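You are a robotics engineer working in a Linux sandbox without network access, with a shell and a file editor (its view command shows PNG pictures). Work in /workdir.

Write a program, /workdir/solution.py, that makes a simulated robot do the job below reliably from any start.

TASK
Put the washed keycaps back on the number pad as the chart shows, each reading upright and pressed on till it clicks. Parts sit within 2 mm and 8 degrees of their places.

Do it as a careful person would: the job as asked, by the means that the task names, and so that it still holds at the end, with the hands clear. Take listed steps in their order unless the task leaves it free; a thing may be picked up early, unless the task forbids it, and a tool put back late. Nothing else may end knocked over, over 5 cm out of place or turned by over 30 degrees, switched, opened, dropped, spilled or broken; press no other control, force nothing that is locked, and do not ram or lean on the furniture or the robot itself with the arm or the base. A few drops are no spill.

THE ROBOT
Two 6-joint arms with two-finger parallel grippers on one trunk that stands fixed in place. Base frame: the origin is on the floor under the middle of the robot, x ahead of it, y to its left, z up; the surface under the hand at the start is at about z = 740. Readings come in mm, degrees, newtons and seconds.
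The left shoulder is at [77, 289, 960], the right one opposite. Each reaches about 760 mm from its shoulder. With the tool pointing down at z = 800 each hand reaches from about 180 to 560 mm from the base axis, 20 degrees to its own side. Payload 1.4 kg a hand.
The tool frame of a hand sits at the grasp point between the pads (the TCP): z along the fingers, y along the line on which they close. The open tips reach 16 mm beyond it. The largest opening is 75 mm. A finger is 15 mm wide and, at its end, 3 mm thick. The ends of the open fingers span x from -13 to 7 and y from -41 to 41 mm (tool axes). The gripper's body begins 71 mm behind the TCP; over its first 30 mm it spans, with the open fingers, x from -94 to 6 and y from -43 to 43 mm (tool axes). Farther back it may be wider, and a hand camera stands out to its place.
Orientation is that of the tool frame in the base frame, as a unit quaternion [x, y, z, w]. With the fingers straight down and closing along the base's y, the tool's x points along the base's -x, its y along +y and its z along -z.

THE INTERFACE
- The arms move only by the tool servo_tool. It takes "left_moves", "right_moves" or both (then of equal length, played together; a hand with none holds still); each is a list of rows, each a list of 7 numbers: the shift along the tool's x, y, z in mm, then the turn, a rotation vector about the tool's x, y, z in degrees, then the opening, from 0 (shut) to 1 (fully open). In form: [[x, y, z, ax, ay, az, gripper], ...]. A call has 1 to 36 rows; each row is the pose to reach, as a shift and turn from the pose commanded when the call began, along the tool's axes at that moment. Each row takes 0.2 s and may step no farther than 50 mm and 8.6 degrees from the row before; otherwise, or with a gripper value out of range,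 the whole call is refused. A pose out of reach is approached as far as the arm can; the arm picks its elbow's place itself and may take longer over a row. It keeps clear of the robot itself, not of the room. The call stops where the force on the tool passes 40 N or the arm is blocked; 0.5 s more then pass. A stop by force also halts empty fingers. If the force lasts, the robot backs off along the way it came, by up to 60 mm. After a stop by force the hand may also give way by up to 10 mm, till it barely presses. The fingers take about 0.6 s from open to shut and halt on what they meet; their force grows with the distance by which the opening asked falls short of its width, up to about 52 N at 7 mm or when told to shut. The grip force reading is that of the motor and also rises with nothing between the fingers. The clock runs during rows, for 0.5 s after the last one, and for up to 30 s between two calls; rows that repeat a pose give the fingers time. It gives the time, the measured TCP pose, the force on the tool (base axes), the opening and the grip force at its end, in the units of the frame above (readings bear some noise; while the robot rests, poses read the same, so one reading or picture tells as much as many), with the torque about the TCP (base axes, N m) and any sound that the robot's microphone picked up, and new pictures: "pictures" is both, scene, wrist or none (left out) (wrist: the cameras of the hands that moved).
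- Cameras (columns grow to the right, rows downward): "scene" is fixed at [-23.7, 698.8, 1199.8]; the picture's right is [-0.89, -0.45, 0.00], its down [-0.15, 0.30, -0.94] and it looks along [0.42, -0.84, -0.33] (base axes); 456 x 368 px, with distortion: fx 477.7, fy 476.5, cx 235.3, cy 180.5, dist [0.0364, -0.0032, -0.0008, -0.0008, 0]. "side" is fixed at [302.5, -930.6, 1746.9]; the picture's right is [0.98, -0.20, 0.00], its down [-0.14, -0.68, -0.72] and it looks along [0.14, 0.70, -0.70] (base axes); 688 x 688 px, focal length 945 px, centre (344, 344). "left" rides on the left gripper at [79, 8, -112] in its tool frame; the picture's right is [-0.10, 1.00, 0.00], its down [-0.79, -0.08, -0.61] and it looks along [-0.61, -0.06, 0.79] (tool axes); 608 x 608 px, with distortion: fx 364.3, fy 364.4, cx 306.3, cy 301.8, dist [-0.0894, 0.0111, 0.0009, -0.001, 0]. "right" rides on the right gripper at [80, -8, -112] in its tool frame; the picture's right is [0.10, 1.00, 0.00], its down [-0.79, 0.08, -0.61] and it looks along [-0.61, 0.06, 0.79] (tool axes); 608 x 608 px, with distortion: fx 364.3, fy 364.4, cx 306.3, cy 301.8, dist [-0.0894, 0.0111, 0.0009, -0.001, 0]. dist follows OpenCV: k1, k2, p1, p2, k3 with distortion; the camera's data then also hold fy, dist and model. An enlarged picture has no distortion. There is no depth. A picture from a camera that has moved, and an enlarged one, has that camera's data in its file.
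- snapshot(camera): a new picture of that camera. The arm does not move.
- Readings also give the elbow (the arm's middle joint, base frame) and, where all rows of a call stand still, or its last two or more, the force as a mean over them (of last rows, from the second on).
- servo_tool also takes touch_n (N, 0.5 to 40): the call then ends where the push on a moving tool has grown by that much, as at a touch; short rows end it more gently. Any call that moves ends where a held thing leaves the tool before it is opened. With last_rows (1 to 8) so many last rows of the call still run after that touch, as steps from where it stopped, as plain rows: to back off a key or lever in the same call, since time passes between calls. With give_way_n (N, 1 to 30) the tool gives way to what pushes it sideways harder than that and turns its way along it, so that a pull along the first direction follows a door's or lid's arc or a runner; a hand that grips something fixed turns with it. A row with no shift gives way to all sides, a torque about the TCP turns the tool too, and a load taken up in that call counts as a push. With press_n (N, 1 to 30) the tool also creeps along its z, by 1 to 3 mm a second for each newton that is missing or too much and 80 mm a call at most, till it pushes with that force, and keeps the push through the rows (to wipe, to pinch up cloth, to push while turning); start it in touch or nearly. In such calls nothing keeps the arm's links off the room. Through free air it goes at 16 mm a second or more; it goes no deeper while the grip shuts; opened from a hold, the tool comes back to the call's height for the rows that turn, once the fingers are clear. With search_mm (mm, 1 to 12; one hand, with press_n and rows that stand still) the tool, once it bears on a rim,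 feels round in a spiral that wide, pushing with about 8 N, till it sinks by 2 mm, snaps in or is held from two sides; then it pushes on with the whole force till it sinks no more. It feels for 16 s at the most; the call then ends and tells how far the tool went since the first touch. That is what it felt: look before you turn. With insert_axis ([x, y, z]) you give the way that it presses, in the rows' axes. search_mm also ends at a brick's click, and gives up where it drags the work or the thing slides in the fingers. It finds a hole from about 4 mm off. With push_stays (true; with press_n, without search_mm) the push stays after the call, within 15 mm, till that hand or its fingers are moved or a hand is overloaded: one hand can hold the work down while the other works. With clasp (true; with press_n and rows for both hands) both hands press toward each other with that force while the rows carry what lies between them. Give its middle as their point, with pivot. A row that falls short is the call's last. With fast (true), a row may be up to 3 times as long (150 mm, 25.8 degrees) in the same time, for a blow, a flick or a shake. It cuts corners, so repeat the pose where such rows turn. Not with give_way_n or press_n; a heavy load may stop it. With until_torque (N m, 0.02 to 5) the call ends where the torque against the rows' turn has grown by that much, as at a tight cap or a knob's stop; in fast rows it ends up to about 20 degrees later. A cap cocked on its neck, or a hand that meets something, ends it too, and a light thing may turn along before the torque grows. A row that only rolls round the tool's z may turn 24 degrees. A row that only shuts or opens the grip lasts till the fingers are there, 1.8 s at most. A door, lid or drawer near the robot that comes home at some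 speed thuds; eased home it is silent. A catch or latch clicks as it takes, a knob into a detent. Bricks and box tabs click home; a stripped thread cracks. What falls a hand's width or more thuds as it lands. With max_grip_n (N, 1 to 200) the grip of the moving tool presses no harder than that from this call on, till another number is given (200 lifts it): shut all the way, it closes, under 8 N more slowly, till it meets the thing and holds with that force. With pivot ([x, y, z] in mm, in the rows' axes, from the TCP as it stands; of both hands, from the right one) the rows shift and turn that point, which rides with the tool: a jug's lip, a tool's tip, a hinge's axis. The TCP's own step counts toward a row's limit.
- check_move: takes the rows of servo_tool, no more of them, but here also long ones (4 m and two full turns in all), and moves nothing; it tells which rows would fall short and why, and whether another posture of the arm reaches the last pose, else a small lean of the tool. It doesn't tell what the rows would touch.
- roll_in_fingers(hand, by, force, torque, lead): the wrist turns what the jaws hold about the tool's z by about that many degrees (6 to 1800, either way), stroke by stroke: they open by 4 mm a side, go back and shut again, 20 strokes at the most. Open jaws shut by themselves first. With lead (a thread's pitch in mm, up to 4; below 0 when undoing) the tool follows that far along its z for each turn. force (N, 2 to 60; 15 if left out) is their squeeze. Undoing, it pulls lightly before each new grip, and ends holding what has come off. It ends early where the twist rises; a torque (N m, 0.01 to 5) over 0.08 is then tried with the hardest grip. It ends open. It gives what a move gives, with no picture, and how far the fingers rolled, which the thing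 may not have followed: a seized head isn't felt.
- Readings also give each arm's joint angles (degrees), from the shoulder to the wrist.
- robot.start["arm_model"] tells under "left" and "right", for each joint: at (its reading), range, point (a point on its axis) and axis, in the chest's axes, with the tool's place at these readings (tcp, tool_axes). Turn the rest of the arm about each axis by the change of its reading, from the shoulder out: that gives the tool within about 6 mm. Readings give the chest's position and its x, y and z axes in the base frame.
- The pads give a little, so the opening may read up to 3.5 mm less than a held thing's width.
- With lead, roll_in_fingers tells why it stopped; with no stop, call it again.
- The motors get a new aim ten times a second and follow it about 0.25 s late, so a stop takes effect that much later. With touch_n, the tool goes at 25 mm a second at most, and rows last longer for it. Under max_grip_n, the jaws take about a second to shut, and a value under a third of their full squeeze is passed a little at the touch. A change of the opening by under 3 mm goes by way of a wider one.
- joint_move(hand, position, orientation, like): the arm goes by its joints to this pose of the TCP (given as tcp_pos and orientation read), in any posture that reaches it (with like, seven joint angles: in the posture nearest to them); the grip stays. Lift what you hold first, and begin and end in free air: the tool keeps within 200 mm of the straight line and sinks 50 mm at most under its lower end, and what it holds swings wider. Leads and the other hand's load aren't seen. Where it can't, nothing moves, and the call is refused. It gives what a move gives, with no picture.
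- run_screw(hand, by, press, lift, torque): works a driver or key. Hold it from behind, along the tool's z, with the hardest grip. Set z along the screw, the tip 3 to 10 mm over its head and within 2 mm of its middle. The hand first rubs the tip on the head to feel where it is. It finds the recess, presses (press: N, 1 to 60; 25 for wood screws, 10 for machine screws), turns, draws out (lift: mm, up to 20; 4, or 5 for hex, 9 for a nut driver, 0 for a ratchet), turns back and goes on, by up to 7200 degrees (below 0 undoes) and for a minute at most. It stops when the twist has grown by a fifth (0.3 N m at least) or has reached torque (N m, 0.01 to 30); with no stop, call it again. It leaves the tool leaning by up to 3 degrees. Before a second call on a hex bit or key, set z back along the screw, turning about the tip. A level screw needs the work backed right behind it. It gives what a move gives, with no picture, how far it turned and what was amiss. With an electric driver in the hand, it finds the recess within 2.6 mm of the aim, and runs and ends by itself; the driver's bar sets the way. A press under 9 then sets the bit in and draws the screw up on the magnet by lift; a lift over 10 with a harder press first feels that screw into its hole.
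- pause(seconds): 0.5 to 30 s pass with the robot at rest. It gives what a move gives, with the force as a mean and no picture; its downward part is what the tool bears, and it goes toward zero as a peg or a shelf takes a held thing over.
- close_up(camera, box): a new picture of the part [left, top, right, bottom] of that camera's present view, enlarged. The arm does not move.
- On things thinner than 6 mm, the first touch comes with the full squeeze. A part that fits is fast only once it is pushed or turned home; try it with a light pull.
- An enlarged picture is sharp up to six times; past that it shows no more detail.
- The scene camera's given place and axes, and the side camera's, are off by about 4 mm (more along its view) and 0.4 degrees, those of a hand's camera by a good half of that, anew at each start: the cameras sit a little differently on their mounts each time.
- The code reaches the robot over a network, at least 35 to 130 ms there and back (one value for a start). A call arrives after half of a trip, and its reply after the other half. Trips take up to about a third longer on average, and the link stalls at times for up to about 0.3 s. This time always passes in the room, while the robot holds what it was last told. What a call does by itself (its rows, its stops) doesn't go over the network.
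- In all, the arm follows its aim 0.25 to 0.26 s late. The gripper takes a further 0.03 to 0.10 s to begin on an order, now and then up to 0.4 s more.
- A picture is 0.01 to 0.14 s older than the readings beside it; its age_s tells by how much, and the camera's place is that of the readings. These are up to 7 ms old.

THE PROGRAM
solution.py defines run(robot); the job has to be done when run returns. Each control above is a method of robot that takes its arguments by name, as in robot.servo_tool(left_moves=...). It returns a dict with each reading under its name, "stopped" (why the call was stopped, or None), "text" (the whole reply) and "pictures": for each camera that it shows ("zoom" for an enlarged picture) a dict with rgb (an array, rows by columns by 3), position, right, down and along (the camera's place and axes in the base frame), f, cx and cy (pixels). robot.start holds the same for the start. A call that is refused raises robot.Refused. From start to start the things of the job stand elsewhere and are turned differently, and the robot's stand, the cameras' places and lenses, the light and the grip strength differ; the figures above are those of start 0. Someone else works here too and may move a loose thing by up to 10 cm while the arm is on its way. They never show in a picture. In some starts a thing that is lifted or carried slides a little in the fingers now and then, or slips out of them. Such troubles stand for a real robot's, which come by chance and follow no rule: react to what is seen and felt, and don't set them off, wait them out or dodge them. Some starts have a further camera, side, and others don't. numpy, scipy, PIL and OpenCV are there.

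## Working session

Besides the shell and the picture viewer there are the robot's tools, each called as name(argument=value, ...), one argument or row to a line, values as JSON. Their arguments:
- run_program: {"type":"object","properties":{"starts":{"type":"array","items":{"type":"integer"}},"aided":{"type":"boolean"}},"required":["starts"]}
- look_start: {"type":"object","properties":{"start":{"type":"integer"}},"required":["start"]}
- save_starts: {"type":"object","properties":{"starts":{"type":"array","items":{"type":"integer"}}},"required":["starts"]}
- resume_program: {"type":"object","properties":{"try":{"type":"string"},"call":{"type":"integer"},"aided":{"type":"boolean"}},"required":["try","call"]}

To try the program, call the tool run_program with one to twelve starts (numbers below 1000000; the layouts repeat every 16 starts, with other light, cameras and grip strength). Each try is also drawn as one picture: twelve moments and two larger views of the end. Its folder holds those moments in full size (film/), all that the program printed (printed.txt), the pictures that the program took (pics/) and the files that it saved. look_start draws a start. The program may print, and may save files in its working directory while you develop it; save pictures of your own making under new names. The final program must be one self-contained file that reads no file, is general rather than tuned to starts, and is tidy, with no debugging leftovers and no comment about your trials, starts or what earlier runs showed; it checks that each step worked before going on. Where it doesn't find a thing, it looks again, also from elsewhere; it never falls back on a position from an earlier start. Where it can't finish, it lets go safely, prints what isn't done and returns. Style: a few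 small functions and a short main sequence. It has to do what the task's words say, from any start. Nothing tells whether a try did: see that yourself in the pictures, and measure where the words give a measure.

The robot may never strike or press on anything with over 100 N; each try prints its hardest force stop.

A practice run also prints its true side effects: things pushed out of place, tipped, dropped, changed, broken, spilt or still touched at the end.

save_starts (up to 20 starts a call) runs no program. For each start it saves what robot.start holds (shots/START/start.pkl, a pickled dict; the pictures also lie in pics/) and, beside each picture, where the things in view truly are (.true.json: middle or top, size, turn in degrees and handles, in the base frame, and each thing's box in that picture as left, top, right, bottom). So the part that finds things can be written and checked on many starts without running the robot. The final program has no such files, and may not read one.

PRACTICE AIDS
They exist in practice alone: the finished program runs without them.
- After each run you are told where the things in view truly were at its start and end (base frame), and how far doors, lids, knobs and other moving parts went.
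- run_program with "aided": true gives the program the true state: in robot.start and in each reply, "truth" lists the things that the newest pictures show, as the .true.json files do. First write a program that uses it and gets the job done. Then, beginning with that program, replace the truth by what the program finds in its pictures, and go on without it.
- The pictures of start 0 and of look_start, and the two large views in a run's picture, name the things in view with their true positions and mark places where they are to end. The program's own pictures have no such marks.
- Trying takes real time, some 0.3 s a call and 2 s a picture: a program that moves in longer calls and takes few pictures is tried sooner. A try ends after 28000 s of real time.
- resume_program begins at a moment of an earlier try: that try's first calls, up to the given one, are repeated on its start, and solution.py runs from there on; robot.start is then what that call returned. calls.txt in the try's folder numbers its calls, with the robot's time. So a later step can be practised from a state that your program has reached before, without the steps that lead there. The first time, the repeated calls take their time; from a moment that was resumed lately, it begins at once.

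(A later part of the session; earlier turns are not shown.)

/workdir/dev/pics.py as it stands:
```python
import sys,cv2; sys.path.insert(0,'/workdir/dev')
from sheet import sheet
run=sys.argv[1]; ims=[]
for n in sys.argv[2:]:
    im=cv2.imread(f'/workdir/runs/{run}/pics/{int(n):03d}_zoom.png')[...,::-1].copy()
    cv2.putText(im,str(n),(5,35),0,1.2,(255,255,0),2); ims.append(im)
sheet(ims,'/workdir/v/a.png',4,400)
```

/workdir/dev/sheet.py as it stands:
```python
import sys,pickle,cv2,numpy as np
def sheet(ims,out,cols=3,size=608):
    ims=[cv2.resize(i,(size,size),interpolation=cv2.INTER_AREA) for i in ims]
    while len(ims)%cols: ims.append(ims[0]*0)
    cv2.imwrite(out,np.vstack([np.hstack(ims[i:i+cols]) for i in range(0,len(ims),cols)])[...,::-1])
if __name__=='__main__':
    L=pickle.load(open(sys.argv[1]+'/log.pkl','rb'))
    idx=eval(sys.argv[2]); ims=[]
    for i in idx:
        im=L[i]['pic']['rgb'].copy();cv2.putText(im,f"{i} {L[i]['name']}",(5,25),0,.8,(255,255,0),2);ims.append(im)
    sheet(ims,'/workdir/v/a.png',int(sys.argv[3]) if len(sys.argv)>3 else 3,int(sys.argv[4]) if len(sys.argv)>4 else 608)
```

View /workdir/v/b.png

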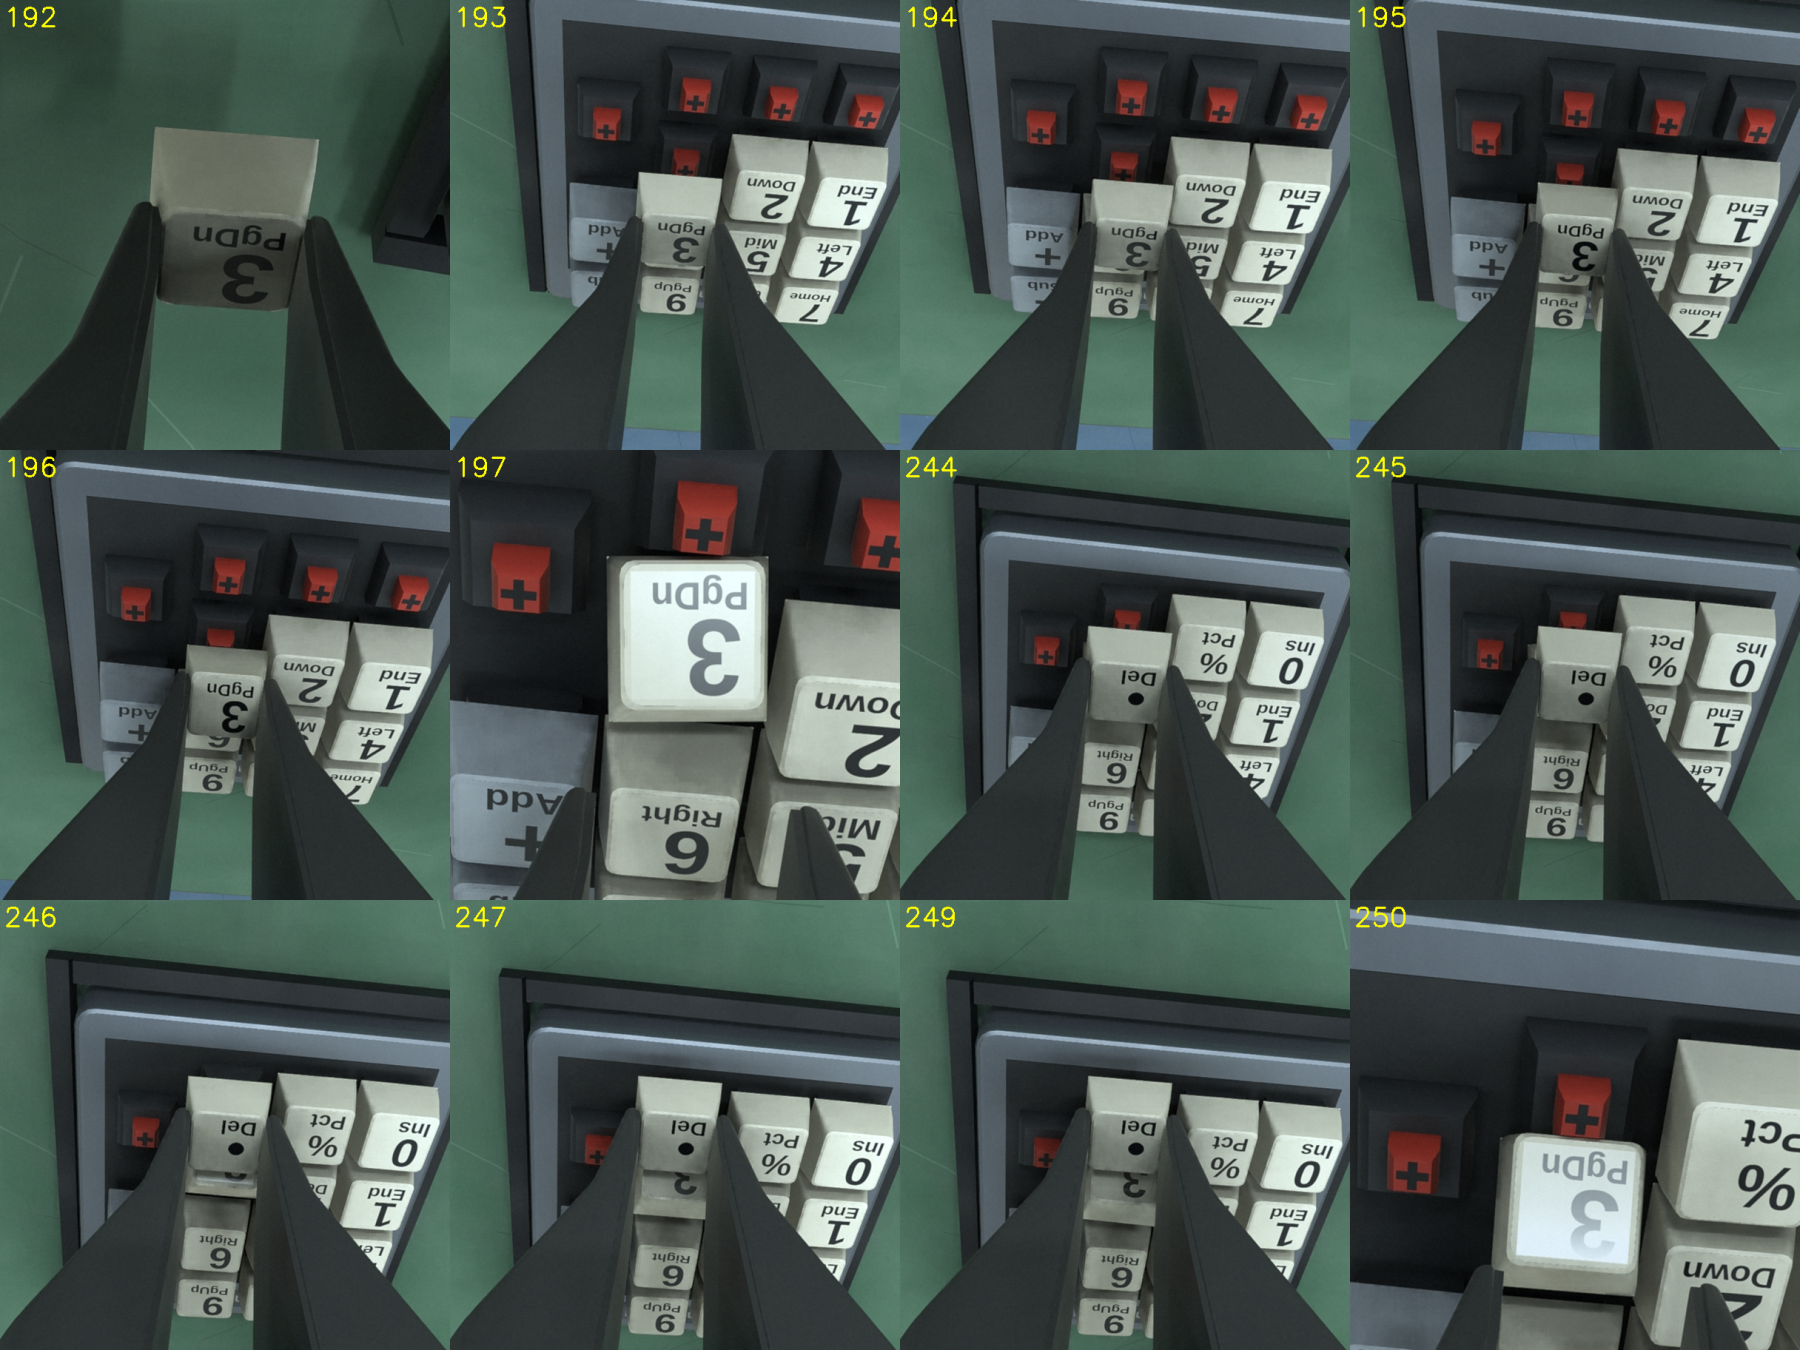

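View /workdir/v/a.png

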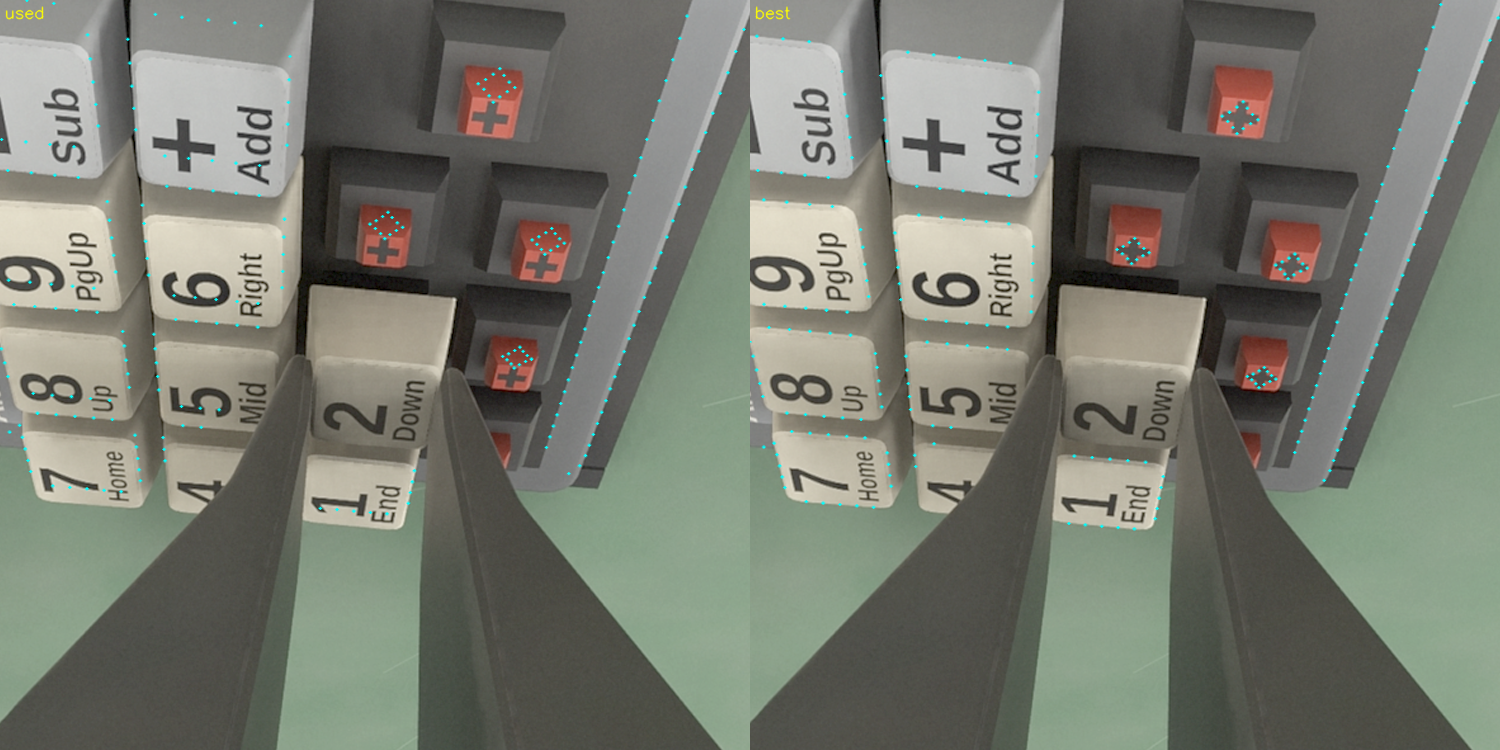

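```bash
cd /workdir && rm -f v/a.png v/b.png; nums(){ ls runs/$1/pics | grep zoom.png | cut -d_ -f1 | awk -v a=$2 -v b=$3 '$1+0>=a && $1+0<=b{print $1+0}'; }; python dev/pics.py 023_start480014 $(nums 023_start480014 545 645 | awk 'NR%2==1' | head -20) && cp v/a.png v/b.png; python dev/pics.py 023_start480015 $(nums 023_start480015 60 180 | tail -40 | awk 'NR%2==1') && ls -la v/a.png v/b.png
```

```text
-rw-r--r-- 1 agent agent 3229980 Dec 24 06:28 v/a.png
-rw-r--r-- 1 agent agent 3923610 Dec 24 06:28 v/b.png
```

View /workdir/v/b.png

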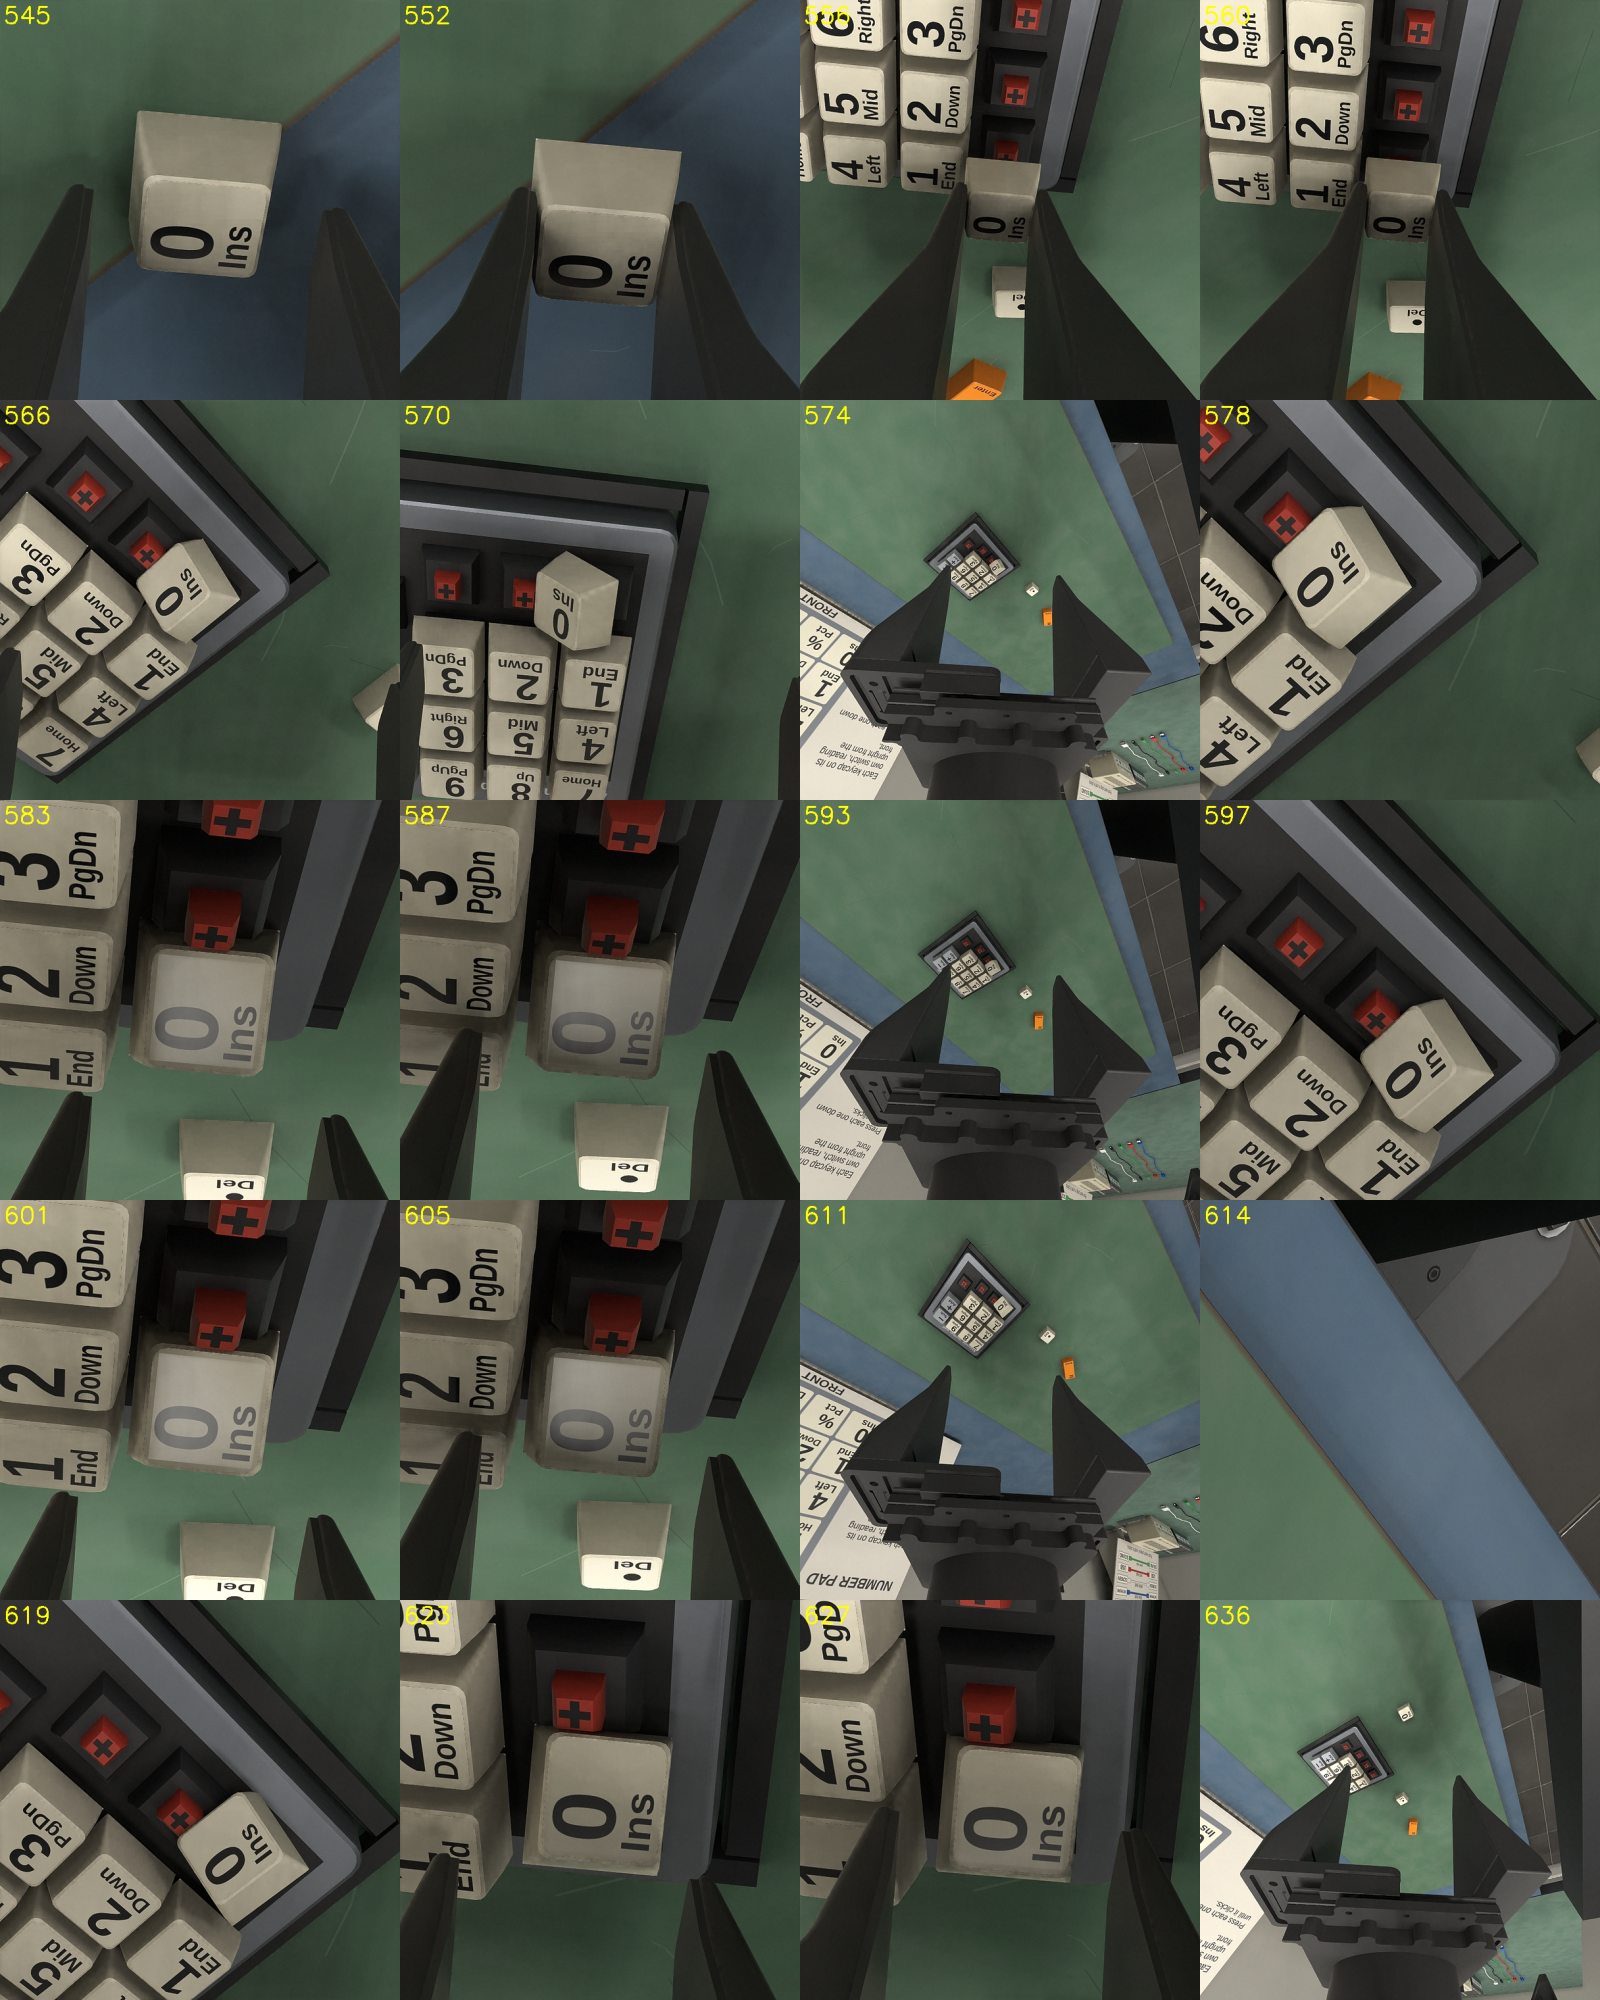

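View /workdir/v/a.png

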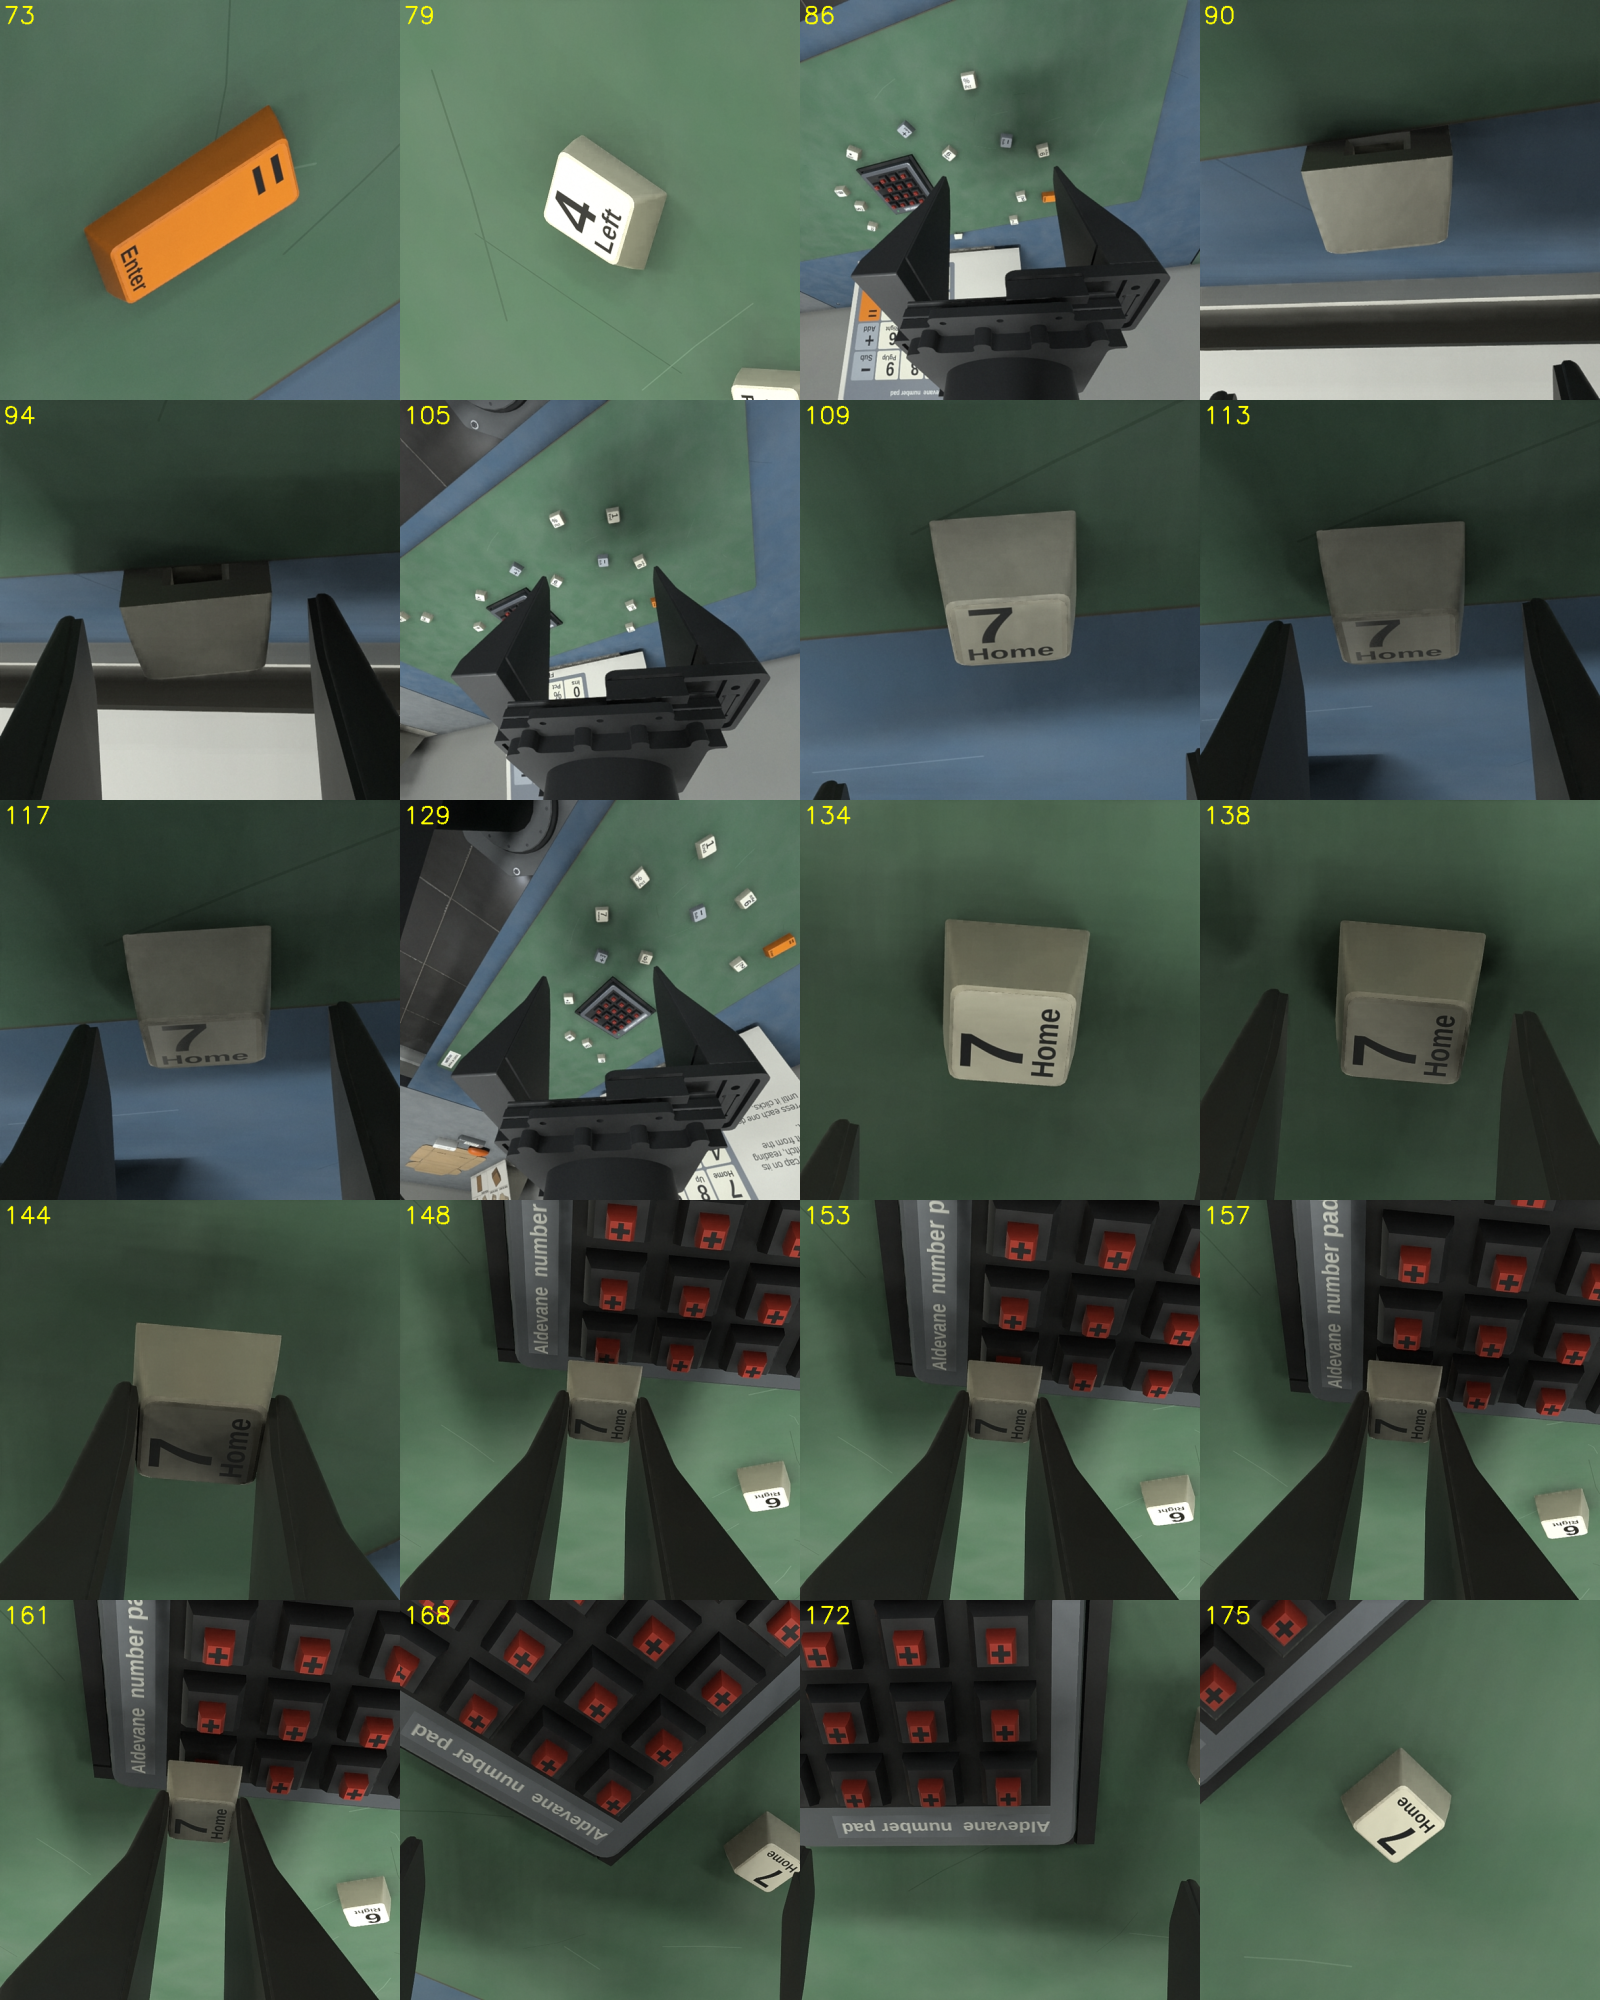

